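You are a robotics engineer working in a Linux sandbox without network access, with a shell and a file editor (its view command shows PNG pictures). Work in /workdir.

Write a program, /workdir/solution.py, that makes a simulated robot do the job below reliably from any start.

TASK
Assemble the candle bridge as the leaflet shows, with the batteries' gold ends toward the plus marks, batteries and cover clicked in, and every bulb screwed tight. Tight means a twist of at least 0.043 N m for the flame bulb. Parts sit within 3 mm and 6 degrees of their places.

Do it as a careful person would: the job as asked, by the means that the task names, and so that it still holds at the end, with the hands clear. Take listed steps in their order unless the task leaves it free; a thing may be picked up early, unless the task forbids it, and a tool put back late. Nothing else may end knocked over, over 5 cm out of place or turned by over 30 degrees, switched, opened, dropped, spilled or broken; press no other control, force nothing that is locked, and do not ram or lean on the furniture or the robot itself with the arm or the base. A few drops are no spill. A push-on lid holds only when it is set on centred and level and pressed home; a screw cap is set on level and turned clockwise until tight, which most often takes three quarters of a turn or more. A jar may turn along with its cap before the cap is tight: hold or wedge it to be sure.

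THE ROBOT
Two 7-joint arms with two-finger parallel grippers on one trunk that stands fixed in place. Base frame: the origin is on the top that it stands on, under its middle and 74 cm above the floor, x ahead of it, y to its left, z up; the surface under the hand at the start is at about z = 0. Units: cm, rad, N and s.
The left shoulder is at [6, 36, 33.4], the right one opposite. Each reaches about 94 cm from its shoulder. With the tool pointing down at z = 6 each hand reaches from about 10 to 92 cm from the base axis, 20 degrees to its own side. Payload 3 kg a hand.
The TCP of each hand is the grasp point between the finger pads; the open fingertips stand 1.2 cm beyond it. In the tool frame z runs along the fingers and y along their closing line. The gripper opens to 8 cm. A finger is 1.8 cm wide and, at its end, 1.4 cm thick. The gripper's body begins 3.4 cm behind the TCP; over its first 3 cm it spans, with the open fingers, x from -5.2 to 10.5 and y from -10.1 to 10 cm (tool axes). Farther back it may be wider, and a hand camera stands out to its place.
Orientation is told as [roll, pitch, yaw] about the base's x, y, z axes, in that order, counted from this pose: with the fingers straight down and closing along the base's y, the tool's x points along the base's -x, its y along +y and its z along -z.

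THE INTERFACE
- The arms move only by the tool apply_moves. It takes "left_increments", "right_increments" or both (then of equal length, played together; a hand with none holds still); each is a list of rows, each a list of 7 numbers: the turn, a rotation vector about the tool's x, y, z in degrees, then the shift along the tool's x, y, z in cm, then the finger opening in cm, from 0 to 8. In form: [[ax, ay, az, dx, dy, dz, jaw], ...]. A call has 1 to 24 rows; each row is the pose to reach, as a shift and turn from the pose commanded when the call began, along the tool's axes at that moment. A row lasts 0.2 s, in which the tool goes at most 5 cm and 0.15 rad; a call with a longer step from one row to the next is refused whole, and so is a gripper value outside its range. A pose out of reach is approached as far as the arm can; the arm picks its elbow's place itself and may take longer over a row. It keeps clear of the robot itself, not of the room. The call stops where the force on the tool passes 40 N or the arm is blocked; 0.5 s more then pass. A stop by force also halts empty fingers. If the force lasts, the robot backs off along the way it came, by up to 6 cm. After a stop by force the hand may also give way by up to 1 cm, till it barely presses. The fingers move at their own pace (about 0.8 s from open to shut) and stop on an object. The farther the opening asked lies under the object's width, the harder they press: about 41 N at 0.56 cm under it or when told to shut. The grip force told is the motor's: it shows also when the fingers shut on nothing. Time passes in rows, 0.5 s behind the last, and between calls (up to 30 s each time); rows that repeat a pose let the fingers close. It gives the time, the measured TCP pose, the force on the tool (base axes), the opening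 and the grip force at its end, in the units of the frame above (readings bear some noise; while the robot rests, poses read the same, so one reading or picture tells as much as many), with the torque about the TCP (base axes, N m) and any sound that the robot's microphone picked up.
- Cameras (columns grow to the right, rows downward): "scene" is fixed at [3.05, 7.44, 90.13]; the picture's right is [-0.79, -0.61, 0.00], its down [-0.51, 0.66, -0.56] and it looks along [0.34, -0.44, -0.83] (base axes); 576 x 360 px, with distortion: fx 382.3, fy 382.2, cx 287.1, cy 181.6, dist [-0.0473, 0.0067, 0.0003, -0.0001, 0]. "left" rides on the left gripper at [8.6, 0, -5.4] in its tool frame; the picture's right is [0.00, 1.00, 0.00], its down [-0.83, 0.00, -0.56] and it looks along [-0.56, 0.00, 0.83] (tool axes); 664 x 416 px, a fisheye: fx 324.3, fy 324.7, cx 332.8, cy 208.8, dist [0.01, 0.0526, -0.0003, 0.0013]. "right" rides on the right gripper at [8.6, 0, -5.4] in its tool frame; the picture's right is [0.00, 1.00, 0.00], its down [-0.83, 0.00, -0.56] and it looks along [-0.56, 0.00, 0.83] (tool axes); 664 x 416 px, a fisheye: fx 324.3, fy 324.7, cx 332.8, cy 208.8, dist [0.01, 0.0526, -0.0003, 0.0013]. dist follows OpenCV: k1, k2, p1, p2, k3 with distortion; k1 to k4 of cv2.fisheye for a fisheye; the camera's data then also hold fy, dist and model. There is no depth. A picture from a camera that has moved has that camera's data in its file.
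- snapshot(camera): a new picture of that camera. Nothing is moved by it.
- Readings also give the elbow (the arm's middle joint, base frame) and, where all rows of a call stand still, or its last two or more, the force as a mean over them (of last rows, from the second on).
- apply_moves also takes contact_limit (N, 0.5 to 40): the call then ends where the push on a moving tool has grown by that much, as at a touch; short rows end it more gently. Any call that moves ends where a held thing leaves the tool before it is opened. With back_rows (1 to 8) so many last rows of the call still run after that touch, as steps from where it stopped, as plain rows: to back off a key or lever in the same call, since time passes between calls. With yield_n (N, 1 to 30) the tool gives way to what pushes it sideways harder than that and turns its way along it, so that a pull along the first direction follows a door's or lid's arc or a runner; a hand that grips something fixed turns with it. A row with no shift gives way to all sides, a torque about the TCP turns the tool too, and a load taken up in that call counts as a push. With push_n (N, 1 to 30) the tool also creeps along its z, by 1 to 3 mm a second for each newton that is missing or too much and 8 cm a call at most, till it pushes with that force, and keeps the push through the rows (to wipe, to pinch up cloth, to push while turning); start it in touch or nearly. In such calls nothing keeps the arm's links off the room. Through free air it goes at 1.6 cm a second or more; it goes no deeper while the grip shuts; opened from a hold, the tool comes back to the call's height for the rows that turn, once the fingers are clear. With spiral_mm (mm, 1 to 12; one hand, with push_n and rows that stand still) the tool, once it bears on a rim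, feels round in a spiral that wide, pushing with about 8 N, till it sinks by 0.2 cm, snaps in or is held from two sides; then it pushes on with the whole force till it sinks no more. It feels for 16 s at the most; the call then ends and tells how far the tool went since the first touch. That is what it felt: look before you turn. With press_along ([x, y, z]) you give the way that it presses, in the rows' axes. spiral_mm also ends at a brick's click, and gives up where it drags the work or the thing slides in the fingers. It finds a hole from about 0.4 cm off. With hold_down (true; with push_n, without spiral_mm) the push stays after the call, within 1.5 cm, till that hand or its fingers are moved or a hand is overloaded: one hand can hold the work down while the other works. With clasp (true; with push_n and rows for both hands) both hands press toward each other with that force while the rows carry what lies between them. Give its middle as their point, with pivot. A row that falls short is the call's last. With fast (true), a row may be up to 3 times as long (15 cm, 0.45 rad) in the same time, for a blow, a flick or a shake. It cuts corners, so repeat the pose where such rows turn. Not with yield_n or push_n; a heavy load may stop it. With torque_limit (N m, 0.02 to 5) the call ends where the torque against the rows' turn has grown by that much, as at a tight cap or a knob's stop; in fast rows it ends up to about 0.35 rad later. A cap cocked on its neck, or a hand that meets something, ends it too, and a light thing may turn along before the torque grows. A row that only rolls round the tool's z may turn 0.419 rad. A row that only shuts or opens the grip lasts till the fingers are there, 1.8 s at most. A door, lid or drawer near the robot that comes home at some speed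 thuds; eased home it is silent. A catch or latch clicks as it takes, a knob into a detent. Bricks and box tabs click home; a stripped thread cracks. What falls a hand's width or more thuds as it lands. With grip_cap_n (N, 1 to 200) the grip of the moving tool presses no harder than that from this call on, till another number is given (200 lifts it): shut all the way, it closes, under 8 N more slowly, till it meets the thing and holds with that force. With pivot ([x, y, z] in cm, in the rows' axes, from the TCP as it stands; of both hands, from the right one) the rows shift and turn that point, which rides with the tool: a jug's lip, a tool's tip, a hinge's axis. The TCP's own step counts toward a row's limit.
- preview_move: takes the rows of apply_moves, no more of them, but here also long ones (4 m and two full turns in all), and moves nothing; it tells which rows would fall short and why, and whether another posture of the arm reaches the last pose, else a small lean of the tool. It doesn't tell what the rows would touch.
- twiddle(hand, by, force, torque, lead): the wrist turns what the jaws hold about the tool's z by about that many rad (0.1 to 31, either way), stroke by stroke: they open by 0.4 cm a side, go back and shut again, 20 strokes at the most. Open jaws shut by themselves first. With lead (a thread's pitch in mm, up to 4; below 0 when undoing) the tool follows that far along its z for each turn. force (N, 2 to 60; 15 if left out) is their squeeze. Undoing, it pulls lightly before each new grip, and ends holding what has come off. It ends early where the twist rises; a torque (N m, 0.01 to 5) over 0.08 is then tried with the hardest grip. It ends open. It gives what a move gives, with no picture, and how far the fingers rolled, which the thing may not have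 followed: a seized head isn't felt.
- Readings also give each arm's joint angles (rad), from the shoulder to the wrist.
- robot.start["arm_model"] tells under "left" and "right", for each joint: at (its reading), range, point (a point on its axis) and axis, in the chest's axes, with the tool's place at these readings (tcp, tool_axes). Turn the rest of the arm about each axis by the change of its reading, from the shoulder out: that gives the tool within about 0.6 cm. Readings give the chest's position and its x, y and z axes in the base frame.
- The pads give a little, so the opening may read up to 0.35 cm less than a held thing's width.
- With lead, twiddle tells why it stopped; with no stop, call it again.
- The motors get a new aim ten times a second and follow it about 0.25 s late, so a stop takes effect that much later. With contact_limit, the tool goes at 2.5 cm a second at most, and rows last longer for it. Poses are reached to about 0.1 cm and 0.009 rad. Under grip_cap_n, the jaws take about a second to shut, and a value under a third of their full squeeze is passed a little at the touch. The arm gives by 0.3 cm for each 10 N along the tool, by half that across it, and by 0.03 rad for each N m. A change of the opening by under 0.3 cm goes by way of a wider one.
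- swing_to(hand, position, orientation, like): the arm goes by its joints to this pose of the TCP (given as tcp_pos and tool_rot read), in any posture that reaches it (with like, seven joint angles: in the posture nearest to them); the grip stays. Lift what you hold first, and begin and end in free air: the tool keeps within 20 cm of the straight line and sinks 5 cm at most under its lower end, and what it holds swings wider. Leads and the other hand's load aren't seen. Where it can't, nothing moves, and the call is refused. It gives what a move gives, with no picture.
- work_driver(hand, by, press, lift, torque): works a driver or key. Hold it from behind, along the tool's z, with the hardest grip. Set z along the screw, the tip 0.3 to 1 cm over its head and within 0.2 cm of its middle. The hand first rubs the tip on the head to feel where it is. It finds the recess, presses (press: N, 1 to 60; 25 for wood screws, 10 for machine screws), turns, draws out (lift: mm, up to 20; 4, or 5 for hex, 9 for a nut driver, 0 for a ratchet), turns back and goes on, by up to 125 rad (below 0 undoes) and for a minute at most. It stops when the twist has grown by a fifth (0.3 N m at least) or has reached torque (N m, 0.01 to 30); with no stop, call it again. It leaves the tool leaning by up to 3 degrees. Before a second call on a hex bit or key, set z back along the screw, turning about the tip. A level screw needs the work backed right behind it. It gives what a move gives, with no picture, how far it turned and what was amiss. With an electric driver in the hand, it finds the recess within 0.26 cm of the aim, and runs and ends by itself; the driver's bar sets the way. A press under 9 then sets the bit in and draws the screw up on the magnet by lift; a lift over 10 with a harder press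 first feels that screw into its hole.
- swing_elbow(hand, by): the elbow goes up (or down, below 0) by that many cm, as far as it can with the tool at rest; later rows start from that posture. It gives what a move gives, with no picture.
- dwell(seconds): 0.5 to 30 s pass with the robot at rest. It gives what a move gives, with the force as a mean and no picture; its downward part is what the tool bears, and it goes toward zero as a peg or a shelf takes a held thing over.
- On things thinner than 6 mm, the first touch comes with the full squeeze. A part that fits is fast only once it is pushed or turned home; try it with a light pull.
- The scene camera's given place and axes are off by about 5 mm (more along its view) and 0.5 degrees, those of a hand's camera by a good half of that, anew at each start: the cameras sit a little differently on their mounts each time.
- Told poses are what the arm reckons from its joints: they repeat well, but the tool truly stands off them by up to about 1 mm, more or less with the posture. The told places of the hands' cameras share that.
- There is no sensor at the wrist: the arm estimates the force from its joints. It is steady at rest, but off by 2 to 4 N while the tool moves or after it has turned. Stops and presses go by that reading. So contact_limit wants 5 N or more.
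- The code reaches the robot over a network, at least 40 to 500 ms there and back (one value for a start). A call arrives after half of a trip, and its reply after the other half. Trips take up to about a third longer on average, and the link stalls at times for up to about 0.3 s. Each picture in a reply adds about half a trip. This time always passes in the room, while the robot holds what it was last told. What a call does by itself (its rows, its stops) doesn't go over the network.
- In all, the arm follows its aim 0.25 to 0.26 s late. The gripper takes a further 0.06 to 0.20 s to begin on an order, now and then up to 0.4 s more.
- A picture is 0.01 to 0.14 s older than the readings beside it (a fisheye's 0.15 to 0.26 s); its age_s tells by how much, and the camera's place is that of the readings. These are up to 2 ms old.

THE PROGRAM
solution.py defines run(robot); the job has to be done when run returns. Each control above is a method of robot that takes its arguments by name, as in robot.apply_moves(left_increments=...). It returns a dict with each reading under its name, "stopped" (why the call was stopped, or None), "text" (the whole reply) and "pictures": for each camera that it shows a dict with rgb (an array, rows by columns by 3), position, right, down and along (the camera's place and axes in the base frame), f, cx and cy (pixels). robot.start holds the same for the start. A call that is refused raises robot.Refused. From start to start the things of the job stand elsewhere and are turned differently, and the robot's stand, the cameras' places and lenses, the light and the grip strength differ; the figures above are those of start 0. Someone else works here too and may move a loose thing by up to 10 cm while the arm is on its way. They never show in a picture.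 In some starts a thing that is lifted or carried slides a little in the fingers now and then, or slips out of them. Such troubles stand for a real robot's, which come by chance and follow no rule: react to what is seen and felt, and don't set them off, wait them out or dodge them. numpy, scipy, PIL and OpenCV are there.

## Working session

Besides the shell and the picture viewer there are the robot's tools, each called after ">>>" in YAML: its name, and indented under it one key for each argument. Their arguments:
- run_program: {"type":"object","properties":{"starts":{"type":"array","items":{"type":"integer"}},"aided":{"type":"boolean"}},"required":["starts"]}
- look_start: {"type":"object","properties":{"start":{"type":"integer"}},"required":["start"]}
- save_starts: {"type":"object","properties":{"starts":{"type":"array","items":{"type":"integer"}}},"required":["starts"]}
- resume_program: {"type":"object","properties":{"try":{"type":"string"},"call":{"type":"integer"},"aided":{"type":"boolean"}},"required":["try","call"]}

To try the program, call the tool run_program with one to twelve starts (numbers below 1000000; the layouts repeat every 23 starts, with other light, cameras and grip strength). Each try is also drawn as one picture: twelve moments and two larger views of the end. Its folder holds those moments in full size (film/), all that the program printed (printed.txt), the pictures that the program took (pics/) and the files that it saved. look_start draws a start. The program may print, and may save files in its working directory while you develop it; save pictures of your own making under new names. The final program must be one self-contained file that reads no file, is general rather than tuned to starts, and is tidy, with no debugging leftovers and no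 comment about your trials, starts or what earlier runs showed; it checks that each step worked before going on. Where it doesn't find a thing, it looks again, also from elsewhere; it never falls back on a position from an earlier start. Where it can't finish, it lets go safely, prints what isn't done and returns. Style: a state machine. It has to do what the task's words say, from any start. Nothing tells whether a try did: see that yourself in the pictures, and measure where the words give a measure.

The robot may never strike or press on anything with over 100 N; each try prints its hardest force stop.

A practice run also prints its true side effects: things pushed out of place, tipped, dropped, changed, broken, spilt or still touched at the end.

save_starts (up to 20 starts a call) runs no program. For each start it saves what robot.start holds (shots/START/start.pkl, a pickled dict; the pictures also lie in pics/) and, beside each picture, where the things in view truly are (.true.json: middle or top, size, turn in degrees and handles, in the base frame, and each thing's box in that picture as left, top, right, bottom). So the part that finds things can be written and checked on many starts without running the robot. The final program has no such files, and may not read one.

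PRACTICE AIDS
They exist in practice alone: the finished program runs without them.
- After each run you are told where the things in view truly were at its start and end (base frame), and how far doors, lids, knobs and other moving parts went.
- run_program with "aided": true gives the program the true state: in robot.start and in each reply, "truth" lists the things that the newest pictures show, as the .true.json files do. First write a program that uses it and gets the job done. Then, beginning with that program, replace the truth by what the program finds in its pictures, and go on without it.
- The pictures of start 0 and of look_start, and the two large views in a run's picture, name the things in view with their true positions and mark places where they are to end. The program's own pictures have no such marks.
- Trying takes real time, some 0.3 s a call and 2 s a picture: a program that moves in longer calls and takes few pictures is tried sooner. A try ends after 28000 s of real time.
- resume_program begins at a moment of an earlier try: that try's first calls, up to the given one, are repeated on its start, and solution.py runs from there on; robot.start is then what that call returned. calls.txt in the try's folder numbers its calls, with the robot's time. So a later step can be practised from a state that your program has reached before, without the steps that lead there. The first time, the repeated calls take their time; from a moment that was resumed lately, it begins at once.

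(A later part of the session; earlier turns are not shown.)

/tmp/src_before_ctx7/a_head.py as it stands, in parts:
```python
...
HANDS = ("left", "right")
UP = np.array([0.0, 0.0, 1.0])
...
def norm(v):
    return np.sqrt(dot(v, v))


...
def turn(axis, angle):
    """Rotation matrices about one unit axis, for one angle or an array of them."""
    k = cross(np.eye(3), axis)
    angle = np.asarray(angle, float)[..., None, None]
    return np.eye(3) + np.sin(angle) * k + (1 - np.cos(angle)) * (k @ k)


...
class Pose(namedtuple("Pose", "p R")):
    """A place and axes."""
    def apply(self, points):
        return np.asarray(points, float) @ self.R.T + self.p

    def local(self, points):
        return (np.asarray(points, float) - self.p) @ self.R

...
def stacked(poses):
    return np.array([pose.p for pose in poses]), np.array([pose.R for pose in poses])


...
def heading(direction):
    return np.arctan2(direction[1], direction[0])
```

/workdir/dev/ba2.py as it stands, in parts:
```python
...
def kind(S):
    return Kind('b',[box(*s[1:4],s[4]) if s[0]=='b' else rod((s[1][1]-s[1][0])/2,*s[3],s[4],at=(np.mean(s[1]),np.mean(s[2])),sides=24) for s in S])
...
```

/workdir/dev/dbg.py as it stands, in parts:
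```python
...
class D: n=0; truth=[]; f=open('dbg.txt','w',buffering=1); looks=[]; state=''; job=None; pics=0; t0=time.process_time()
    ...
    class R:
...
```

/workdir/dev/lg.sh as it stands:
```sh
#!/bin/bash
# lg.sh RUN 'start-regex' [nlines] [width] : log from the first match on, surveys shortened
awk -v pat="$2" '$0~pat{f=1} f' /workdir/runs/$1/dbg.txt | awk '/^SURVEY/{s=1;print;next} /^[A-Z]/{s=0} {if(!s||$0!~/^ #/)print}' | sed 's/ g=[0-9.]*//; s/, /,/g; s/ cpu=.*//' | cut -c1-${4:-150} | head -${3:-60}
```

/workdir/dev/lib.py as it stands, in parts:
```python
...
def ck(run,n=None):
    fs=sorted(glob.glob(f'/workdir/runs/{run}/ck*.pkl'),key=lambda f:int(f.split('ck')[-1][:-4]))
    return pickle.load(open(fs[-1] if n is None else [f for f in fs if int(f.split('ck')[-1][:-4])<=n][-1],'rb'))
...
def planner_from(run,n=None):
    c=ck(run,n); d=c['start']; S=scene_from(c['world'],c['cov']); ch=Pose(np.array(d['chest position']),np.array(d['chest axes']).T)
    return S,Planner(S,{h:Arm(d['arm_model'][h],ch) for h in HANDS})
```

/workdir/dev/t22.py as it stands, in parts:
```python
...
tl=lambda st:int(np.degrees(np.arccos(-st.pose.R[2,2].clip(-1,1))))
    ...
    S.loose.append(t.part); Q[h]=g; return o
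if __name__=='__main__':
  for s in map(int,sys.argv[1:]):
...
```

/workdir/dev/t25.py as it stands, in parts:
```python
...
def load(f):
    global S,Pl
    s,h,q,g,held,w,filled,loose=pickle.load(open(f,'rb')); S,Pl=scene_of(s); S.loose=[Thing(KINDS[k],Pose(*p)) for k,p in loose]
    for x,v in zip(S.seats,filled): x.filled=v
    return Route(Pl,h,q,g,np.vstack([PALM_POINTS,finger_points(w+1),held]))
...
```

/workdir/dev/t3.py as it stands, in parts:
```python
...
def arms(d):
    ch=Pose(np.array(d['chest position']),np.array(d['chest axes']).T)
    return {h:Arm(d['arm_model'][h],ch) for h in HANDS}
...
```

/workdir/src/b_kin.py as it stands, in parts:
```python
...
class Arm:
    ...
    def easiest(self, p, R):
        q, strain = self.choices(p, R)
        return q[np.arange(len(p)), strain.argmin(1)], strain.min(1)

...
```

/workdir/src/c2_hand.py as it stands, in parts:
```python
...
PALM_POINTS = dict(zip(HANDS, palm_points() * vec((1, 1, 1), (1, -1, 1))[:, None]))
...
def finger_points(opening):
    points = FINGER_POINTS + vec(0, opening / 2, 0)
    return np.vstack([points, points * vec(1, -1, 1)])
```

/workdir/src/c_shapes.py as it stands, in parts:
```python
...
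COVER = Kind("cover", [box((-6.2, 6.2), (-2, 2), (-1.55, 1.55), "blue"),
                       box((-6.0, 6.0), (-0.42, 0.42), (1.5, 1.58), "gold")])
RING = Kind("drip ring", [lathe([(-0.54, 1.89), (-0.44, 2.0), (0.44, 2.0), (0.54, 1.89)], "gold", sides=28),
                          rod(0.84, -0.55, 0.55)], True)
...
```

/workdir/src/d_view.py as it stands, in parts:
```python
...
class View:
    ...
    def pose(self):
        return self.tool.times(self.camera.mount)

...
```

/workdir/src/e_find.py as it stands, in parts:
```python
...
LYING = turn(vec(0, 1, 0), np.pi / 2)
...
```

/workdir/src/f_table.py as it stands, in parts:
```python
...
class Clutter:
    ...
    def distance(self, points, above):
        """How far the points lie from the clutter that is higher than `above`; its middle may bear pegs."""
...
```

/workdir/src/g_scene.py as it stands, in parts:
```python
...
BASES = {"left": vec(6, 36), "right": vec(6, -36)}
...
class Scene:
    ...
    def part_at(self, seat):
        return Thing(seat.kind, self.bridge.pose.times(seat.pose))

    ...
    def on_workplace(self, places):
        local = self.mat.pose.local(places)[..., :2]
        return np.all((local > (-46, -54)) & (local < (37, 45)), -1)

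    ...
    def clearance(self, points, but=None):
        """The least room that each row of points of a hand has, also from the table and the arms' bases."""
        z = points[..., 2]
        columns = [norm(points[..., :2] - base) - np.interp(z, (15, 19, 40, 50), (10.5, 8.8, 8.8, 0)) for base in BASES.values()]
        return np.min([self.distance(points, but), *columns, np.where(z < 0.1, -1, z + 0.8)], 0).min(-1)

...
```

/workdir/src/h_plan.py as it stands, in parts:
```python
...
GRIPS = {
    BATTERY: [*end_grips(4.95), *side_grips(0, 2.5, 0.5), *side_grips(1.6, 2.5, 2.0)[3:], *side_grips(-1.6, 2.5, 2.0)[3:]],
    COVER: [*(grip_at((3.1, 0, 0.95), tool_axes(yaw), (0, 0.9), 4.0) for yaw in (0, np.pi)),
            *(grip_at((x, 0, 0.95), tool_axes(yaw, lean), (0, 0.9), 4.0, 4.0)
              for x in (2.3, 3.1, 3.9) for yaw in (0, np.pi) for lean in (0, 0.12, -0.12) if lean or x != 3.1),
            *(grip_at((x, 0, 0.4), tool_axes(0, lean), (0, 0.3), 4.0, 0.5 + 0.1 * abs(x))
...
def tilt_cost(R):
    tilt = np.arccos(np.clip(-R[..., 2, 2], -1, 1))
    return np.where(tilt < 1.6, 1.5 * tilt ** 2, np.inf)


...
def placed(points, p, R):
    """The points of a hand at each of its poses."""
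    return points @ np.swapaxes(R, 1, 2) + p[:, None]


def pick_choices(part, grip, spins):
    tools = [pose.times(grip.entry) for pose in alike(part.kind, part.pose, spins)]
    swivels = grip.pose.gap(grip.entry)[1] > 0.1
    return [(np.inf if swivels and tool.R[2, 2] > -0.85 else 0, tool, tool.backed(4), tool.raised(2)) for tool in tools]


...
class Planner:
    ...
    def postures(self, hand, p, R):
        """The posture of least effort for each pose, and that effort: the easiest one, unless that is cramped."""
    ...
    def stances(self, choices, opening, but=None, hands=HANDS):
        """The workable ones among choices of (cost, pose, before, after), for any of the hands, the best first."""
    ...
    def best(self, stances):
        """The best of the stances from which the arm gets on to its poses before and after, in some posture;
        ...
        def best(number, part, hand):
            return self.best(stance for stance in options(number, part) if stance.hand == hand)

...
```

```bash
cd /workdir && export OMP_NUM_THREADS=1 OPENBLAS_NUM_THREADS=1 && cat > dev/t70.py <<'E'
exec(open('/workdir/dev/t22.py').read().split("if __name__")[0])
run=sys.argv[1]; n=int(sys.argv[2]) if len(sys.argv)>2 else None
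S,Pl=planner_from(run,n); print('bridge',S.bridge.pose.p,np.degrees(heading(S.bridge.pose.R[:,0])),[s.name for s in S.seats if not s.filled])
seat=next(s for s in S.seats if not s.done)
for part in [p for p in S.loose if p.kind is seat.kind]:
    print(part.kind.name,part.pose.p,part.axis)
    for gi,grip in enumerate(GRIPS[part.kind]):
        ch=pick_choices(part,grip,72); p,R=stacked([c[1] for c in ch])
        c0=tilt_cost(R)+[c[0] for c in ch]; ok=np.isfinite(c0)
        f=ok&(S.clearance(placed(finger_points(grip.opening),p,R),part)>0.08)
        o=f'{gi:2d} tilt {ok.sum():3d} fing {f.sum():3d}'
        for h in HANDS:
            g=f&(S.clearance(placed(PALM_POINTS[h],p,R),part)>0.08)
            if g.any():
                q,st=Pl.arms[h].easiest(p[g],R[g]); k=np.isfinite(st).sum(); e=np.isfinite(Pl.postures(h,p[g],R[g])[1]).sum()
            else: k=e=0
            o+=f' | {h} palm {g.sum():3d} ik {k:3d} room {e:3d}'
        b=Pl.best(Pl.stances(ch,grip.opening,part))
        print(o, b and (b.hand,round(b.cost,1),tl(b)))
E
python3 dev/t70.py 032_start177; dev/lg.sh 032_start177 '.' 40 200 | tail -40
```

```text
bridge [ 29.479 -28.11    0.192] 95.94992375284711 ['sleeve at +0 cm', 'bulb at -12 cm', 'bulb at +12 cm', 'bulb at -6 cm', 'bulb at +6 cm', 'bulb at +0 cm']
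sleeve [ 16.282 -19.841   1.14 ] [-0.157 -0.988  0.   ]
 0 tilt 144 fing   0 | left palm   0 ik   0 room   0 | right palm   0 ik   0 room   0 None
 1 tilt  78 fing   0 | left palm   0 ik   0 room   0 | right palm   0 ik   0 room   0 None
 2 tilt  78 fing   0 | left palm   0 ik   0 room   0 | right palm   0 ik   0 room   0 None
 3 tilt  74 fing   0 | left palm   0 ik   0 room   0 | right palm   0 ik   0 room   0 None
 4 tilt  74 fing   0 | left palm   0 ik   0 room   0 | right palm   0 ik   0 room   0 None
 5 tilt  74 fing   0 | left palm   0 ik   0 room   0 | right palm   0 ik   0 room   0 None
 6 tilt  74 fing   0 | left palm   0 ik   0 room   0 | right palm   0 ik   0 room   0 None
 7 tilt  74 fing   0 | left palm   0 ik   0 room   0 | right palm   0 ik   0 room   0 None
 8 tilt  74 fing   0 | left palm   0 ik   0 room   0 | right palm   0 ik   0 room   0 None
 9 tilt  74 fing   2 | left palm   0 ik   0 room   0 | right palm   0 ik   0 room   0 None
10 tilt  74 fing   2 | left palm   0 ik   0 room   0 | right palm   0 ik   0 room   0 None
11 tilt  74 fing   6 | left palm   0 ik   0 room   0 | right palm   0 ik   0 room   0 None
12 tilt  74 fing   6 | left palm   0 ik   0 room   0 | right palm   0 ik   0 room   0 None
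13 tilt  74 fing   6 | left palm   0 ik   0 room   0 | right palm   0 ik   0 room   0 None
14 tilt  74 fing   6 | left palm   0 ik   0 room   0 | right palm   0 ik   0 room   0 None
15 tilt  74 fing  10 | left palm   0 ik   0 room   0 | right palm   0 ik   0 room   0 None
16 tilt  74 fing  10 | left palm   0 ik   0 room   0 | right palm   0 ik   0 room   0 None
17 tilt 144 fing   0 | left palm   0 ik   0 room   0 | right palm   0 ik   0 room   0 None
18 tilt  78 fing   0 | left palm   0 ik   0 room   0 | right palm   0 ik   0 room   0 None
19 tilt  78 fing   0 | left palm   0 ik   0 room   0 | right palm   0 ik   0 room   0 None
20 tilt  74 fing   0 | left palm   0 ik   0 room   0 | right palm   0 ik   0 room   0 None
21 tilt  74 fing   0 | left palm   0 ik   0 room   0 | right palm   0 ik   0 room   0 None
22 tilt  74 fing   0 | left palm   0 ik   0 room   0 | right palm   0 ik   0 room   0 None
23 tilt  74 fing   0 | left palm   0 ik   0 room   0 | right palm   0 ik   0 room   0 None
24 tilt  74 fing   0 | left palm   0 ik   0 room   0 | right palm   0 ik   0 room   0 None
25 tilt  74 fing   0 | left palm   0 ik   0 room   0 | right palm   0 ik   0 room   0 None
26 tilt  74 fing   2 | left palm   0 ik   0 room   0 | right palm   0 ik   0 room   0 None
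27 tilt  74 fing   2 | left palm   0 ik   0 room   0 | right palm   0 ik   0 room   0 None
28 tilt  74 fing   6 | left palm   0 ik   0 room   0 | right palm   0 ik   0 room   0 None
29 tilt  74 fing   6 | left palm   0 ik   0 room   0 | right palm   0 ik   0 room   0 None
30 tilt  74 fing   6 | left palm   0 ik   0 room   0 | right palm   0 ik   0 room   0 None
31 tilt  74 fing   6 | left palm   0 ik   0 room   0 | right palm   0 ik   0 room   0 None
32 tilt  74 fing  10 | left palm   0 ik   0 room   0 | right palm   0 ik   0 room   0 None
33 tilt  74 fing  10 | left palm   0 ik   0 room   0 | right palm   0 ik   0 room   0 None
34 tilt  74 fing  65 | left palm   0 ik   0 room   0 | right palm   0 ik   0 room   0 None
35 tilt  74 fing  65 | left palm   0 ik   0 room   0 | right palm   0 ik   0 room   0 None
36 tilt  26 fing   6 | left palm   0 ik   0 room   0 | right palm   0 ik   0 room   0 None
37 tilt  26 fing   6 | left palm   0 ik   0 room   0 | right palm   0 ik   0 room   0 None
38 tilt  26 fing   6 | left palm   0 ik   0 room   0 | right palm   0 ik   0 room   0 None
39 tilt  26 fing   6 | left palm   0 ik   0 room   0 | right palm   0 ik   0 room   0 None
40 tilt  26 fing   6 | left palm   0 ik   0 room   0 | right palm   0 ik   0 room   0 None
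41 tilt  26 fing   6 | left palm   0 ik   0 room   0 | right palm   0 ik   0 room   0 None
42 tilt  26 fing   6 | left palm   0 ik   0 room   0 | right palm   0 ik   0 room   0 None
43 tilt  26 fing   6 | left palm   0 ik   0 room   0 | right palm   0 ik   0 room   0 None
SURVEY 
 swing_to REFUSED : it found no way there; nothing moved [21.3,-65.7,79.2] [0.52,-1.19,-0.94,1.68,0.7,1.69,0.72]
 swing_to REFUSED : it found no way there; nothing moved [21.3,-65.7,79.2] [0.52,-1.19,-0.94,1.68,0.7,1.69,0.72]
CHOOSE 
SHIFT battery at -3 cm
 #36 swing r t=74 p=[48.69,-48.76,42.84] r=[0.14,0.29,-0.21] F=[-0.5,0.0,-0.9] o=8.0 [0.3,-0.2,-0.6,2.0,0.0,1.6,-0.0] 
 #37 swing r t=76 p=[25.03,-87.6,43.44] r=[0.1,0.05,-1.2] F=[0.0,-0.1,-0.8] o=8.0 [0.3,-0.1,-1.5,1.8,0.0,1.4,-0.0] 
 #38 swing l t=80 p=[56.81,61.29,44.6] r=[0.08,-0.01,0.43] F=[1.9,0.3,1.2] o=8.0 [1.0,0.1,-1.4,1.8,-0.0,1.4,-0.0] 
 #39 swing l t=82 p=[63.5,20.25,35.29] r=[0.15,0.12,-0.34] F=[1.1,-0.3,-0.3] o=8.0 [0.9,0.2,-0.7,1.7,-0.0,1.3,-0.1] 
 #40 swing l t=84 p=[51.81,-8.88,21.86] r=[0.11,0.1,-1.18] F=[2.1,1.3,-1.2] o=8.0 [0.8,0.4,0.1,1.8,-0.2,1.0,-0.3] 
 #41 swing l t=87 p=[23.1,-30.54,20.52] r=[0.0,-0.26,-1.96] F=[2.8,1.7,-2.7] o=8.0 [0.6,0.6,0.7,1.8,-0.3,0.7,-0.5] 
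 #42 apply l t=88 p=[23.1,-30.53,20.52] r=[0.0,-0.26,-1.96] F=[2.7,1.6,-2.6] o=3.02  
 #44 snap 8 
   bridge agree=0.75 p=[26.97,-29.48,0.07] err=[0.07,0.02,0.07] tilt=0 yaw=97.4/98.0
 #45 apply* l t=92 p=[23.3,-30.52,17.38] r=[0.0,-0.27,-1.96] F=[0.4,0.0,-0.4] o=3.02  
 #46 apply* l t=94 p=[23.28,-30.45,14.33] r=[0.0,-0.26,-1.96] F=[-0.1,-1.3,-0.2] o=3.02  
 #47 apply l t=95 p=[23.3,-30.45,14.34] r=[0.0,-0.26,-1.96] F=[0.5,-1.9,0.4] o=1.48  
 #48 apply* l t=97 p=[26.13,-28.8,14.3] r=[0.0,-0.26,-1.97] F=[-5.0,-3.3,1.7] o=1.48  
 #49 apply l t=99 p=[26.13,-28.79,14.3] r=[0.0,-0.26,-1.97] F=[-1.0,-0.7,1.9] o=2.98  
 #50 apply l t=100 p=[26.36,-28.7,21.29] r=[0.0,-0.26,-1.97] F=[-3.1,0.4,2.5] o=2.98  
 #52 snap 9 
   bridge agree=0.75 p=[29.79,-27.95,0.02] err=[0.09,0.05,0.02] tilt=0 yaw=95.9/96.0
CHOOSE battery at -3 cm
   left cost=0.5 battery at [44.5,-30.7,1.3] grip=1 seat
LOOK battery at -3 cm
 #53 swing l t=105 p=[44.53,-30.67,15.15] r=[0.0,0.0,0.19] F=[-1.4,0.5,4.4] o=2.98 [1.1,0.9,-0.1,1.1,0.1,1.1,1.2] 
 #55 snap 10 
   battery ev=0.56 ag=0.83 p=[44.64,-30.64,1.29] ax=[0.19,-0.98,0.0]  
 #56 apply* l t=110 p=[44.63,-30.65,9.16] r=[0.0,0.0,0.18] F=[0.4,-1.5,-0.4] o=5.98  
 #58 snap 11 
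   battery ev=0.63 ag=0.77 p=[44.67,-30.62,1.29] ax=[0.2,-0.98,0.0]  
 #59 apply* l t=113 p=[44.7,-30.63,6.11] r=[-0.0,-0.0,0.2] F=[-0.7,0.1,-0.2] o=5.98  
PICK battery at -3 cm
 #60 apply* l t=116 p=[44.68,-30.6,2.15] r=[0.0,0.0,0.2] F=[-1.1,2.2,1.4] o=5.98  
 #61 apply l t=117 p=[44.67,-30.61,2.15] r=[0.0,0.0,0.2] F=[-1.1,2.2,1.8] o=4.96  
 #62 apply l t=119 p=[44.69,-30.59,8.1] r=[0.0,0.0,0.2] F=[-2.2,-0.1,-0.9] o=4.96  
 #64 snap 12 
   held d=[-0.04,0.07,-0.05] rot=[-0.0,0.0,-0.0] ev=0.45 ag=0.86 
CARRY battery at -3 cm
 #65 swing l t=125 p=[34.01,-30.26,14.97] r=[-0.0,-0.26,-3.04] F=[0.2,1.0,-4.4] o=4.96 [0.9,0.8,0.3,1.4,0.1,1.1,-2.0] 
```

```bash
cd /workdir && cat dev/t62.py dev/x30.py dev/dbg.py dev/ev.sh dev/lg.sh; for r in runs/03[12]*; do echo $r $(grep -c 'has left the fingers' $r/printed.txt) $(grep -v '^done' $r/printed.txt | tr '\n' ';' | cut -c1-400); done
```

```text
exec(open('/workdir/dev/t22.py').read().split("if __name__")[0])
for run,n,seat in (('030_start148',90,13),('030_start159',600,16),('030_start145',100,3),('030_start151',660,12)):
    S,Pl=planner_from(run,n); tg={'030_start148':(43.3,2.3),'030_start159':(33.3,3.1),'030_start145':(13.1,3.7),'030_start151':(16.3,35.1)}[run]
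    part=min(S.loose,key=lambda p:norm(p.pose.p[:2]-tg)); t0=time.time(); t=Pl.set_aside(part,Pl.seat_goals(S.seats[seat]))
    print(run,part.kind.name,part.pose.p,part.axis,t and (show(t),t.grip.swivel),round(time.time()-t0))
for run,k in (('030_start153',53),('030_start153',62),('030_start141',66),('030_start141',83),('030_start141',55),('030_start139',58),('030_start139',69)):
    L,view=looks(run); S=scene_from(L[k]['world']); V=[view(i) for i in range(k,k+8)]; S.loose=[]
    R=[]
    for t in candidates(COVER,V,S.things(),S.on_workplace,11):
        refine(t,V,S.things(),5); R.append((round(evidence(t,V,S.things()) or 0,2),t.pose.p.round(1).tolist(),t.pose.R[2].round(1).tolist()))
    print(run,sorted(R)[::-1][:4])

# ---- drop injection
import inspect,textwrap,os
START=int(os.getcwd().split('start')[-1]); RNG=np.random.default_rng(START); D.left=0; D.others=None; D.seat=None; D.mode=None; D.lift=False
MOST_SURVEYS=3; MOST_TROUBLES=999
src=textwrap.dedent(inspect.getsource(Planner.next_transfer)).replace("if part.kind is seat.kind]","if part.kind is seat.kind and is_target(part)]")
exec(src); Planner.next_transfer=next_transfer
def is_target(part): return D.others is None or all(norm(part.pose.p-o)>2 for o in D.others)
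def let_fall(hand,poses):
    J=D.job; kind=hand.held.kind; D.others=[p.pose.p for p in J.scene.loose if p.kind is kind]; D.left-=1; D.fresh=True
    steps=[hand.pose.inverse().times(p) for p in poses]
    rows=[[*np.degrees(to_rotvec(s.R)).tolist(),*s.p.tolist(),0.0 if i<len(steps)-4 else min(8,hand.opening+1.5)] for i,s in enumerate(steps)]
    hand.link.call('apply_moves',**{hand.name+'_increments':rows}); say('  DROP',kind.name,'from',r2(hand.pose.p,0),D.state)
    hand.link.call('dwell',seconds=2); hand.set_jaw(0); J.stance=None
    raise Trouble('injected')
_swing=Hand.swing
def swing(s,q,pose=None,splits=4):
    if D.state=='CARRY' and s.held and D.left>0 and splits==4 and (pose is not None or RNG.random()<.5):
        q0=s.q; d=norm(s.arm.pose(q).p-s.pose.p)+20*np.abs(q-q0).max(); f=RNG.uniform(.15,.9); a=max(0,f-12/d); b=min(1,f+3/d)
        if a>.05: _swing(s,q0+a*(q-q0))
        else: a=0
        let_fall(s,line([s.pose,s.arm.pose(q0+b*(q-q0))],2.5))
    _swing(s,q,pose,splits)
Hand.swing=swing
_wd=Job.withdraw
def withdraw(s,h):
    if D.state=='PICK' and D.left>0 and RNG.random()<.3:
        p=s.hand.pose; let_fall(s.hand,[p.raised(z) for z in np.linspace(0,RNG.uniform(4,6),6)[1:]])
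    _wd(s,h)
Job.withdraw=withdraw
_choose=Job.choose
def choose(s):
    S=s.scene
    if D.mode is None:
        D.mode=PLAN[START]; keep={'b':[0,1,2,3,5],'r':[3,4,5,7,8,9,10,12],'u':[13,14,15,16,17]}[D.mode]
        for i,x in enumerate(S.seats): x.done=i not in keep
        s.shifts_left=3*(D.mode=='b')
    seat=next((x for x in S.seats if not x.done),None)
    if seat is not D.seat:
        if D.seat: say('  RESULT',D.seat.name,'OK' if D.seat.filled else 'LOST')
        D.seat=seat; D.others=None; D.left=1+(seat is not None and seat.kind in (COVER,BATTERY,BULB)); D.tr=s.troubles
    if s.link.readings['clock']>LIMIT and not s.held and D.others is None: return State.FINISH
    if s.troubles-D.tr>7 and not s.held: return give_up(s)
    return _choose(s)
Job.choose=choose
def give_up(s):
    S=s.scene; s.seat.done=True; s.idle_surveys=0; s.planner.forgive(); S.stale=False
    if s.seat.kind is RING: S.seats[S.seats.index(s.seat)+5].done=True
    if s.seat.kind is BATTERY: S.seats[2].done=False
    return State.CHOOSE
_survey=Job.survey
def survey(s):
    if s.idle_surveys>=MOST_SURVEYS and s.seat: return give_up(s)
    k=len(D.looks); r=_survey(s)
    if D.others is not None:
        T={tuple(t['centre']):t['tilt'] for l in D.looks[k:] for t in l['truth'] if t['name']==TN[s.seat.kind.name]}
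        seated=[s.scene.part_at(x).pose.p for x in s.scene.seats if x.filled and x.kind is s.seat.kind]
        say('  AFTER true',[(c,t) for c,t in T.items() if all(norm(vec(*c)-o)>1.5 for o in D.others+seated)],'found',[(r2(p.pose.p,1),r2(p.axis[2]),r2(p.evidence)) for p in s.scene.loose if p.kind is s.seat.kind and is_target(p)],'k',k)
        if D.fresh: s.idle_surveys=1; D.fresh=False
    return r
Job.survey=survey
def screw(s):
    s.hand.held=None; s.seat.filled=s.seat.done=True; s.idle_surveys=0; s.hand.set_jaw(3); s.withdraw(7); return State.CHOOSE
Job.screw=screw
LIMIT=1400
PLAN={141:'b',145:'r',148:'u',151:'r',153:'b',157:'r',159:'u',158:'r',139:'b',144:'r'}


# ==== dev hook ====
import pickle,time,traceback,resource
class D: n=0; truth=[]; f=open('dbg.txt','w',buffering=1); looks=[]; state=''; job=None; pics=0; t0=time.process_time()
def say(*a): print(*a,file=D.f)
def r2(v,n=2): return np.round(np.asarray(v,float),n).tolist()
_call=Link.call
def call(s,control,**a):
    D.n+=1
    try: r=_call(s,control,**a)
    except Trouble as e: D.n-=1; say(f' {control} REFUSED',str(e)[20:70],r2(a.get('position',0),1),r2(a.get('like',0))); raise
    h=a.get('hand') or a.get('camera') or ('left' if 'left_increments' in a else 'right' if 'right_increments' in a else D.job.hand.name)
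    if control=='snapshot': D.truth=r.get('truth') or []; D.pics+=1; say(f' #{D.n} snap {len(D.looks)}',[l for l in r['text'].split('\n') if 'heard' in l] or '')
    else:
        ex=[l[:110] for l in r['text'].split('\n') if not l.startswith(('left_','right_','chest','clock','left joints','right joints','stops so','stopped in','strokes'))]
        if control!='dwell' or ex: say(f" #{D.n} {control[:5]}{'*'*('contact_limit' in a)} {h[0]} t={r['clock']:.0f} p={r[h+'_tcp_pos']} r={r2(r[h+'_tool_rot'])} F={r[h+'_contact_force']} o={r[h+'_opening']} g={r[h+'_gripper_force']}",r2(r[h+'_joint angles'],1) if control=='swing_to' else '',ex or '')
    return r
Link.call=call
_look=Hand.look
def look(s):
    v=_look(s); J=D.job
    D.looks.append(dict(n=D.n,state=D.state,hand=s.name,tool=tuple(v.tool),opening=v.opening,truth=D.truth,mount=tuple(s.camera.mount),held=s.held and (s.held.kind.name,tuple(s.held.pose)),seat=J.seat and J.scene.seats.index(J.seat),world=world_of(J)))
    return v
Hand.look=look
def world_of(J):
    S=J.scene
    return S and dict(bridge=tuple(S.bridge.pose),mat=tuple(S.mat.pose),leaflet=tuple(S.leaflet.pose),loose=[(p.kind.name,tuple(p.pose),p.set_aside) for p in S.loose],seats=[(x.filled,x.fast,x.done) for x in S.seats])
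TN={'battery':'battery','cover':'battery cover','drip ring':'drip ring','sleeve':'candle sleeve','bulb':'flame bulb','bridge':'candle bridge'}
def err(kind,pose):
    p=pose.raised(7.4).p if kind is BRIDGE else pose.p
    T=[t for t in D.truth if t['name']==TN[kind.name]]
    if not T: return ''
    t=min(T,key=lambda t:norm(vec(*t['centre'])-p)); return f"err={r2(p-t['centre'])} tilt={t['tilt']}"+(f" yaw={np.degrees(heading(pose.R[:,0])):.1f}/{t['yaw']}" if kind is BRIDGE else '')
_shows=Job.shows
def shows(s,views,thing,*but):
    e=evidence(thing,views,s.scene.things(thing,*but)) or 0
    say(f'   {thing.kind.name} ev={e:.2f} ag={_agree(thing,views,s.scene.things(thing,*but)):.2f} p={r2(thing.pose.p)} ax={r2(thing.axis)}',err(thing.kind,thing.pose),('off='+str(r2(thing.pose.p-s.scene.part_at(but[0]).pose.p))) if but else ''); return _shows(s,views,thing,*but)
Job.shows=shows
_agree=agreement
def agreement(thing,views,others):
    a=_agree(thing,views,others)
    if thing.kind is BRIDGE: say(f'   bridge agree={a:.2f} p={r2(thing.pose.p)}',err(thing.kind,thing.pose))
    return a
_held=Job.locate_held
def held(s,view):
    _held(s,view); g=s.transfer.grip.pose.inverse(); v=View(view.rgb,view.camera,Pose(np.zeros(3),np.eye(3)),view.opening)
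    say(f'   held d={r2(s.held.pose.p-g.p)} rot={r2(to_rotvec(s.held.pose.R@g.R.T))} ev={evidence(s.held,[v],[]) or 0:.2f} ag={_agree(s.held,[v],[]):.2f}',err(s.held.kind,view.tool.times(s.held.pose)))
Job.locate_held=held
_step=Job.step
def step(s,state):
    D.job=s; D.state=state.name; say(f"{state.name} {s.seat.name if s.seat else ''} cpu={time.process_time()-D.t0:.0f}/{resource.getrusage(0).ru_maxrss>>10}")
    if state.name=='CHOOSE':
        S=s.scene; pickle.dump(dict(world=world_of(s),cams={h:(vars(x.camera)|dict(told=tuple(x.camera.told),mount=tuple(x.camera.mount))) for h,x in s.hands.items()},cov=S.clutter.covered,start={k:v for k,v in s.link.robot.start.items() if k!='pictures'},jaw={h:x.jaw for h,x in s.hands.items()},hand=s.hand.name,middle=s.middle,shifts=s.shifts_left),open(f'ck{D.n}.pkl','wb'))
    try: r=_step(s,state)
    except Trouble as e: say('  TROUBLE',e); raise
    except Exception: say(traceback.format_exc()); raise
    finally: pickle.dump(D.looks,open('looks.pkl','wb'))
    if state.name=='CHOOSE' and r.name=='LOOK':
        t=s.transfer; say(f"   {t.pick.hand} cost={t.cost:.1f} {t.part.kind.name} at {r2(t.part.pose.p,1)} grip={[g is t.grip for g in GRIPS[t.part.kind]].index(True)} {'seat' if t.seat else 'ASIDE'}")
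    if state.name=='CHOOSE' and D.stop and s.seat and s.scene.seats.index(s.seat)>=D.stop: return State.FINISH
    return r
Job.step=step
D.stop=0
D.resume=None; D.exp=None
def restored(robot,run,n):
    c=pickle.load(open(f'/workdir/runs/{run}/ck{n}.pkl','rb')); D.n=n
    class R:
        Refused=robot.Refused
        def __getattr__(s,k): return getattr(robot,k)
    r=R(); r.start={**c['start'],**{k:v for k,v in robot.dwell(seconds=0.5).items() if k!='pictures'},'pictures':{h:None for h in HANDS}}; D.n+=1
    init=Camera.__init__; Camera.__init__=lambda *a:None; J=Job(r); Camera.__init__=init
    for h,d in c['cams'].items(): vars(J.hands[h].camera).update(d,told=Pose(*d['told']),mount=Pose(*d['mount'])); J.hands[h].jaw=c['jaw'][h]
    K={k.name:k for k in (COVER,BATTERY,SLEEVE,RING,BULB)}; w=c['world']
    S=Scene(Thing(BRIDGE,Pose(*w['bridge'])),Thing(MAT,Pose(*w['mat'])),Thing(LEAFLET,Pose(*w['leaflet']))); S.stale=False
    for k,p,a in w['loose']: S.loose.append(Thing(K[k],Pose(*p))); S.loose[-1].set_aside=a
    for x,f in zip(S.seats,w['seats']): x.filled,x.fast,x.done=f
    S.clutter.covered=cov=c['cov']
    for k in cov: S.clutter.gaps[k]=CELL*(ndimage.distance_transform_edt(~cov[k])-ndimage.distance_transform_edt(cov[k]))
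    J.scene=S; J.planner=Planner(S,{h:x.arm for h,x in J.hands.items()}); J.hand=J.hands[c['hand']]; J.middle=c['middle']; J.shifts_left=c.get('shifts',0); J.surveys=1; D.job=J
    return J
def run(robot):
    if not D.resume: return Job(robot).run()
    J=restored(robot,*D.resume)
    if D.exp:
        try: D.exp(J)
        except Exception: say(traceback.format_exc()); raise
        finally: pickle.dump(D.looks,open('looks.pkl','wb'))
    else:
        sv=Job.survey
        def once(s): Job.survey=sv; return State.CHOOSE
        Job.survey=once; J.run()
#!/bin/bash
# ev.sh RUN : condensed log (no plain moves)
awk '/^SURVEY/{s=1;print;next} /^[A-Z]/{s=0} {if(!s||$0!~/^ #/)print}' /workdir/runs/$1/dbg.txt | grep -v "snap [0-9]\|^ #.* $\|twidd\|heard: snap" | sed 's/ g=[0-9.]*//; s/, /,/g; s/ cpu=.*//; s/ tilt=0//' | cut -c1-${2:-160}
#!/bin/bash
# lg.sh RUN 'start-regex' [nlines] [width] : log from the first match on, surveys shortened
awk -v pat="$2" '$0~pat{f=1} f' /workdir/runs/$1/dbg.txt | awk '/^SURVEY/{s=1;print;next} /^[A-Z]/{s=0} {if(!s||$0!~/^ #/)print}' | sed 's/ g=[0-9.]*//; s/, /,/g; s/ cpu=.*//' | cut -c1-${4:-150} | head -${3:-60}
runs/031_start164 0 the candle bridge is assembled;
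runs/031_start168 0 pick: the fingers closed to 0.0 cm at the drip ring;the candle bridge is assembled;
runs/031_start171 0 the candle bridge is assembled;
runs/031_start172 0 the candle bridge is assembled;
runs/031_start174 0 press: the hand does not get to its pose;pick: the fingers closed to 0.0 cm at the drip ring;insert: the bulb does not go onto its place;insert: the bulb does not go onto its place;the candle bridge is assembled;
runs/031_start176 0 align: the bridge is not to be seen at its place;align: the bridge is not to be seen at its place;align: the bridge is not to be seen at its place;align: the bridge is not to be seen at its place;align: the bridge is not to be seen at its place;align: the bridge is not to be seen at its place;not done: sleeve at +0 cm, bulb at -12 cm, bulb at +12 cm, bulb at -6 cm, bulb at +6 cm, bulb at +0 cm;
runs/031_start178 0 no way to the drip ring at +0 cm yet;the candle bridge is assembled;
runs/031_start180 0 pick: the fingers closed to 0.0 cm at the drip ring;the candle bridge is assembled;
runs/031_start181 0 look: the hand does not get to its pose;the candle bridge is assembled;
runs/031_start182 0 carry: stopped (right hand): the held thing left the tool; the commanded pose is now the measured one;the candle bridge is assembled;
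runs/032_start161 0 look: the hand does not get to its pose;check: the bridge is not to be seen at its place;the candle bridge is assembled;
runs/032_start162 0 the candle bridge is assembled;
runs/032_start163 0 the candle bridge is assembled;
runs/032_start165 0 the candle bridge is assembled;
runs/032_start166 0 the candle bridge is assembled;
runs/032_start167 0 pick: the hand met something on its way to the battery;the candle bridge is assembled;
runs/032_start170 0 the candle bridge is assembled;
runs/032_start173 0 pick: the fingers closed to 0.0 cm at the battery;pick: stopped in row 3 (right hand): the held thing left the tool; the commanded pose is now the measured one;pick: stopped in row 4 (left hand): the held thing left the tool; the commanded pose is now the measured one;the candle bridge is assembled;
runs/032_start175 0 the candle bridge is assembled;
runs/032_start177 2 no way to the drip ring at +0 cm yet;pick: the sleeve has left the fingers;pick: the sleeve has left the fingers;no way to the sleeve at +0 cm yet;no way to the sleeve at +0 cm yet;no way to the sleeve at +0 cm yet;no way to the sleeve at +0 cm yet;no way to the sleeve at +0 cm yet;not done: sleeve at +0 cm, bulb at -12 cm, bulb at +12 cm, bulb at -6 cm, bulb at +6 cm, bulb at +0 cm;
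```

```bash
cd /workdir && cat src/e_find.py src/f_table.py
```

```text
# ---------------------------------------------------------------- finding things

LYING = turn(vec(0, 1, 0), np.pi / 2)


def stances(kind):
    """The ways in which the kind rests on a level surface, before any turn about the vertical."""
    if kind is COVER:
        return [*turn(vec(1, 0, 0), np.arange(4) * np.pi / 2), LYING, LYING.T]
    return [np.eye(3), LYING] if kind in (BATTERY, SLEEVE, BULB) else [np.eye(3)]


def likeness(kind, places, axes, views, others):
    """How well the views show the kind's colours at each of the poses, and not round about them."""
    inside, around = np.zeros((2, len(kind.probes), 2, len(places)))
    for view in views:
        near = view.shows(places, others, -1.2)
        nearness = 30 / norm(places[near] - view.pose.p)
        for row, (colour, probes) in enumerate(kind.probes.items()):
            pixels = view.project(np.concatenate(probes) @ np.swapaxes(axes[near], 1, 2) + places[near, None])
            seen = view.sample(view.colour("open"), pixels)
            shares = np.stack([seen * view.sample(view.colour(colour), pixels), seen]) * nearness[:, None]
            for sums, half in zip((inside, around), np.split(shares, 2, -1)):
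                sums[row][:, near] += half.mean(-1)
    return np.mean((inside[:, 0] / (inside[:, 1] + 0.2)) * (1 - around[:, 0] / (around[:, 1] + 1e-6)), 0)


def guesses(kind, views, where, random, count=3000):
    """Resting poses that put the kind's first colour on pixels of that colour."""
    colour, (probes, _) = next(iter(kind.probes.items()))
    ways, places, axes = stances(kind) + [np.eye(3)] * 20 * (kind is COVER), [], []   # a cover mostly stands upright
    for view in views:
        share = view.colour(colour) * view.colour("open")
        weights = np.cumsum(share * (1.01 - cv2.blur(share, (25, 25))) ** 2 + 1e-7, dtype=float)
        rows, columns = np.unravel_index(np.searchsorted(weights, random.uniform(0, weights[-1], count)), share.shape)
        R = turn(UP, random.uniform(-np.pi, np.pi, count)) @ random.choice(ways, count)
        lift = 0 if kind is BRIDGE else random.choice([0, 0, 0, 0, 0.8, 1.2, 1.2, 3.4], count)
        offsets = rotate(R, random.choice(probes, count))
        heights = lift - (R[:, 2] @ kind.corners.T).min(1) * (kind is not BRIDGE) + offsets[:, 2]
        places.append(view.on_level(np.stack([columns, rows], 1), heights[:, None]) - offsets)
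        axes.append(R)
    places, axes = np.concatenate(places), np.concatenate(axes)
    chosen = random.permutation(np.flatnonzero(where(places)))[:count]
    return places[chosen], axes[chosen]


def candidates(kind, views, others, where, most=30):
    """The poses at which the colours agree best, found by letting guesses wander."""
    random = np.random.default_rng(0)
    places, axes = guesses(kind, views, where, random)
    spread = vec(1, 1, 0, 0, 0, 0.12) if kind is BRIDGE else vec(0.7, 0.7, 0.3, 0.05, 0.05, 0.9 / kind.radius)
    for width in (1, 0.7, 0.5, 0.3, 0):
        feet = places[:, 2] + (axes[:, 2] @ kind.corners.T).min(1)
        merit = likeness(kind, places, axes, views, others) - 0.04 * np.abs(feet) + 0.2 * np.minimum(feet, 0)
        best = []
        while len(best) < most and len(merit) and merit.max() > 0.1:
            best.append(merit.argmax())
            alike = axes[:, :, 2] @ axes[best[-1], :, 2]
            merit[(norm(places[:, :2] - places[best[-1], :2]) < 1.8) & ((np.abs(alike) if kind is SLEEVE else alike) > 0.5)] = 0
        if not best or not width:
            return [Thing(kind, Pose(places[i], axes[i])) for i in best]
        steps = width * spread * random.normal(size=(len(best), 50, 6)) * (np.arange(50) > 0)[:, None]
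        places = (places[best, None] + steps[..., :3]).reshape(-1, 3)
        axes = from_rotvec(steps[..., 3:].reshape(-1, 3)) @ np.repeat(axes[best], 50, 0)


def top_agrees(cover, views, others):
    """How well the middle line of the cover's upper face has its colour: it is blue, unless the stripe is on top."""
    face = max((vec(0, 0, 1.56), vec(0, 0, -1.56), vec(0, 2, 0), vec(0, -2, 0)), key=lambda face: unit(face) @ cover.pose.R[2])
    points = cover.pose.apply(np.linspace(vec(-5, 0, 0), vec(5, 0, 0), 11) + face)
    blue = np.concatenate([view.colour_at("blue", points)[view.shows(points, others)] for view in views])
    return (np.abs(blue - (face[2] > 0)).sum() + 1) / (len(blue) + 1)


def evidence(thing, views, others):
    """How well edges and colours show the thing at its pose, from 0 to about 1; None if nothing would."""
    traces = [found for found in (trace(view, thing, others, 1) for view in views) if found]
    if not traces:
        return None
    strength = np.concatenate([found.strength.max(1) for found in traces]).mean()
    drop = np.concatenate([found.drop[found.coloured].max(1) for found in traces])
    colours = likeness(thing.kind, thing.pose.p[None], thing.pose.R[None], views, others)[0]
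    if thing.kind is COVER:
        colours *= top_agrees(thing, views, others)
    return np.sqrt(colours) * strength * drop.sum() / (len(drop) + 10)


def agreement(thing, views, others):
    """The share of the thing's edges that the views show right where they are expected."""
    traces = [found for found in (trace(view, thing, others, 3) for view in views) if found]
    places, strengths = np.hstack([np.zeros((2, 0)), *(found.match(np.zeros(len(found.points)), 1.5) for found in traces)])
    return np.sum((np.abs(places) < 1) & (strengths > 0.15)) / (len(places) + 8)


def at_rest(thing, slack):
    """The nearest pose in which the thing rests squarely, if it is within so many rad of one."""
    for stance in stances(thing.kind):
        up = stance[2] if stance[2, 2] or not thing.kind.is_round else unit(thing.pose.R[2] * vec(1, 1, 0))
        up = thing.pose.R @ up
        if thing.kind in (BATTERY, RING, SLEEVE) and up[2] < 0:
            up = -up
        if up[2] > np.cos(slack):
            return Pose(thing.pose.p, from_rotvec(cross(up, UP) / np.sinc(np.arccos(min(up[2], 1)) / np.pi)) @ thing.pose.R)


def refine(thing, views, others, span=8):
    """Fits a loose part freely, then lets it rest squarely, and on the table, where it nearly does."""
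    turning = 1.0 / thing.kind.radius
    if not fit(thing, views, (0.4, 0.4, 0.3, 0.08, 0.08, 0.4 * turning), others, span):
        return False
    square = at_rest(thing, 0.15)
    if square:
        thing.pose = square
        on_table = thing.foot < 0.4
        thing.pose = square.raised(-thing.foot * on_table)
        fit(thing, views, (0.3, 0.3, 0.2 * (not on_table), 0, 0, 0.2 * turning), others, rough=False)
    return True


def motion(kind, old, new):
    """The rigid motion from one pose of a part to another, without any spin of a round part about its axis."""
    R = new.R @ old.R.T
    if kind.is_round:
        a, b = old.R[:, 2], new.R[:, 2]
        R = from_rotvec(unit(cross(a, b)) * np.arccos(np.clip(a @ b, -1, 1)))
    return Pose(new.p - R @ old.p, R)


def overlap(a, b):
    """How deep two things reach into each other."""
    return -min(one.distance(other.pose.apply(other.kind.skin[:, 0])).min() for one, other in ((a, b), (b, a)))


def rules_out(known, thing):
    """Whether a thing can't be there besides a known one: it is the same one again, or reaches into it."""
    again = known.kind is thing.kind and norm((known.pose.p - thing.pose.p)[:2]) < 1.5 * thing.kind.corners[:, 1].max()
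    return again or overlap(thing, known) > 0.5


def rolled_over(cover):
    """The cover at the same place on each of its other long faces."""
    covers = [Thing(COVER, Pose(cover.pose.p, cover.pose.R @ roll)) for roll in stances(COVER)[1:4]]
    return [Thing(COVER, other.pose.raised(cover.foot - other.foot)) for other in covers]


def find(kind, count, views, others, where, least):
    """Up to so many more things of the kind, besides the others; their evidence is at least `least`."""
    def rated(things):
        things = [thing for thing in things if refine(thing, views, others, 5) and where(thing.pose.p[None])[0]]
        for thing in things:
            thing.evidence = evidence(thing, views, others) or 0
        return things

    found, rivals = [], rated(candidates(kind, views, others, where, 8 + 3 * count))
    if kind is COVER:
        rivals += rated(other for cover in rivals[:3] for other in rolled_over(cover))
    for thing in sorted(rivals, key=lambda thing: -thing.evidence):
        known = [*others, *found]
        if (len(found) < count and thing.evidence >= least and not any(rules_out(other, thing) for other in known)
                and (evidence(thing, views, known) or 0) >= least):
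            found.append(thing)
    return found


# ---------------------------------------------------------------- the table

CELL = 0.4
FLOOR = np.stack(np.meshgrid(np.arange(-12, 80, CELL), np.arange(-110, 110, CELL), [0.0], indexing="ij"), -1)[:, :, 0]
MAT = Kind("mat", [box((-17, 17), (-36, 36), (-0.02, 0), "mat", 2.0)])
LEAFLET = Kind("leaflet", [box((0, 0.1), (-21, 21), (0, 29.7), "white", 1.0)])


def find_mat(views):
    """The green mat, which lies square to the robot."""
    points = FLOOR[::2, ::2]
    green = sum(view.colour_at("mat", points) * view.colour_at("open", points) for view in views)
    seen = sum(view.colour_at("open", points) for view in views)
    filled = ndimage.uniform_filter(green / (seen + 0.1), np.rint(np.ptp(MAT.corners[:, :2], axis=0) / (2 * CELL)).astype(int))
    mat = Thing(MAT, Pose(points[np.unravel_index(filled.argmax(), filled.shape)], np.eye(3)))
    fit(mat, views, (1.5, 1.5, 0, 0, 0, 0.01), span=30)
    return mat


def leaflet_at(mat, y):
    """The leaflet leans back from the far edge of the mat."""
    return Thing(LEAFLET, mat.pose.times(Pose(vec(16.7, y, 0.9), turn(vec(0, 1, 0), 0.545))))


def find_leaflet(views, mat):
    tries = [leaflet_at(mat, y) for y in np.arange(-6, 6.1, 1.2)]
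    for leaflet in tries:
        fit(leaflet, views, (0.4, 0.5, 0.01, 0, 0.003, 0.02), span=12)
    return max(tries, key=lambda leaflet: evidence(leaflet, views, ()) or 0)


class Clutter:
    """Where the table bears low things that have no model here, such as racks and trays."""

    HEIGHTS = {"things": 1.3, "dark wood": 2.1}

    def __init__(self):
        self.covered = {colour: np.zeros(FLOOR.shape[:2], bool) for colour in self.HEIGHTS}
        self.gaps = {colour: np.full(FLOOR.shape[:2], np.inf) for colour in self.HEIGHTS}

    def update(self, views, others):
        """A cell is bare if any view shows it so; it takes two views to call it covered."""
        points = FLOOR.reshape(-1, 3)
        counts, shares = np.zeros(len(points)), np.ones((len(self.HEIGHTS), len(points)))
        for view in views:
            cells = np.flatnonzero(norm(points - view.pose.p) < 1.6 * view.pose.p[2])
            cells = cells[view.shows(points[cells], others, 0.25)]
            counts[cells] += 1
            for row, (colour, height) in zip(shares, self.HEIGHTS.items()):
                samples = [view.colour_at(colour, points[cells] + z * UP) for z in (0.1, 0.6 * height)]
                row[cells] = np.minimum(row[cells], np.minimum(*samples))
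        for row, colour in zip(shares, self.HEIGHTS):
            covered = (row > 0.4) & ((counts > 1) | self.covered[colour].ravel())
            self.covered[colour] = ndimage.binary_opening(covered.reshape(FLOOR.shape[:2]), np.ones((2, 2)))
            self.gaps[colour] = CELL * (ndimage.distance_transform_edt(~self.covered[colour])
                                        - ndimage.distance_transform_edt(self.covered[colour]))

    def distance(self, points, above):
        """How far the points lie from the clutter that is higher than `above`; its middle may bear pegs."""
        cells = np.clip(np.rint((points[..., :2] - FLOOR[0, 0, :2]) / CELL).astype(int), 0, np.array(FLOOR.shape[:2]) - 1)
        gaps = {colour: gaps[cells[..., 0], cells[..., 1]] for colour, gaps in self.gaps.items()}
        layers = [(gaps[colour], height) for colour, height in self.HEIGHTS.items() if height > above + 0.6]
        if above < 0.4:
            layers.append((gaps["things"] + 1.4, 3.0))
        return np.min([points[..., 2] + 9, *(np.maximum(gap, points[..., 2] - height) for gap, height in layers)], 0)
```

```bash
cd /workdir && export OMP_NUM_THREADS=1 OPENBLAS_NUM_THREADS=1 && cat > dev/t71.py <<'E'
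# random fallen parts: which have no grip
exec(open('/workdir/dev/t22.py').read().split("if __name__")[0])
def ck_for(run,idx):
    fs=sorted(glob.glob(f'/workdir/runs/{run}/ck*.pkl'),key=lambda f:int(f.split('ck')[-1][:-4]))
    for f in fs:
        c=pickle.load(open(f,'rb'))
        if sum(x[2] for x in c['world']['seats'])>=idx: return int(f.split('ck')[-1][:-4])
def graspable(Pl,part): return any(Pl.best(Pl.stances(pick_choices(part,g,72),g.opening,part)) for g in GRIPS[part.kind])
def case(run,idx,rng):
    n=ck_for(run,idx); S,Pl=planner_from(run,n); seat=S.seats[idx]
    parts=[p for p in S.loose if p.kind is seat.kind]
    if not parts: return None
    part=parts[rng.integers(len(parts))]; a=part.pose.p; b=S.part_at(seat).pose.p
    for _ in range(200):
        f=rng.choice([0,rng.uniform(),1]); c=a+f*(b-a)+rng.normal(size=3)*7; R=turn(UP,rng.uniform(0,6.28))@(np.eye(3) if seat.kind in (RING,COVER) else LYING)
        c[2]=-(seat.kind.corners@R[2]).min(); part.pose=Pose(c,R)
        pts=part.pose.apply(part.kind.hull); S.keep_out,ko=S.keep_out[:1],S.keep_out
        ok=S.on_workplace(c[None])[0] and S.distance(pts,part).min()>0 and min(norm(pts[:,:2]-B).min() for B in BASES.values())>9; S.keep_out=ko
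        if ok and (S.leaflet.distance(pts).min()>0) and S.mat.pose.local(pts)[:,0].max()<36.6: return S,Pl,part,n
if __name__=='__main__':
    runs=sorted(r.split('/')[-1] for r in glob.glob('/workdir/runs/03[12]*'))[int(sys.argv[1])::2]; out=[]
    for run in runs:
        rng=np.random.default_rng(int(run[-3:])); line_=run
        for idx in (0,1,2,3,5,7,8,9,10,11,12,13,14,15,16,17):
            if ck_for(run,idx) is None: continue
            c=case(run,idx,rng)
            if not c: continue
            S,Pl,part,n=c; g=graspable(Pl,part); out.append((run,n,idx,S.loose.index(part),tuple(part.pose),g))
            if not g: line_+=f' {part.kind.name[-4:]}{part.pose.p[:2].round().astype(int).tolist()}b{S.bridge.distance(part.pose.p[None],9)[0]:.0f}'
        print(line_,flush=True)
    pickle.dump(out,open(f'/tmp/stuck{sys.argv[1]}.pkl','wb')); print(len(out),sum(not o[-1] for o in out))
E
time (python3 dev/t71.py 0 > /tmp/a0 2>&1 & python3 dev/t71.py 1 > /tmp/a1 2>&1; wait); cat /tmp/a0 /tmp/a1
```

```text
031_start164 tery[55, -36]b9 bulb[10, -1]b9 bulb[46, -15]b3 bulb[58, -7]b9
031_start171 tery[66, -32]b9 ring[52, 2]b9 eeve[55, 16]b9
031_start174
031_start178 over[17, -40]b9 ring[54, -11]b9 bulb[49, -22]b7 bulb[67, -41]b9 bulb[58, -43]b9
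031_start181 eeve[63, -16]b9 bulb[62, -17]b9
032_start161 ring[52, -45]b3 eeve[63, -35]b9 bulb[64, -55]b9 bulb[15, -45]b4 bulb[60, -71]b9
032_start163 tery[61, -7]b9 bulb[49, -16]b8 bulb[24, 7]b2
032_start166 ring[60, -18]b9 eeve[66, -22]b9
032_start170 tery[16, -29]b9 bulb[19, -28]b8
032_start175
159 26
031_start168
031_start172 eeve[36, 44]b9 eeve[18, 36]b9 bulb[42, 3]b2
031_start176
031_start180
031_start182 tery[59, -18]b9 ring[57, 24]b9 ring[17, 35]b9 bulb[38, -30]b9 bulb[32, 1]b1
032_start162 bulb[40, -28]b4
032_start165 ring[12, 26]b9
032_start167 eeve[24, 34]b9 eeve[15, 26]b9 eeve[13, 2]b6 bulb[9, 2]b7
032_start173 tery[10, -24]b9 bulb[40, -14]b6
032_start177 ring[7, 1]b9 eeve[20, -36]b4
149 18
real	0m40.483s
user	1m16.312s
sys	0m0.941s
```

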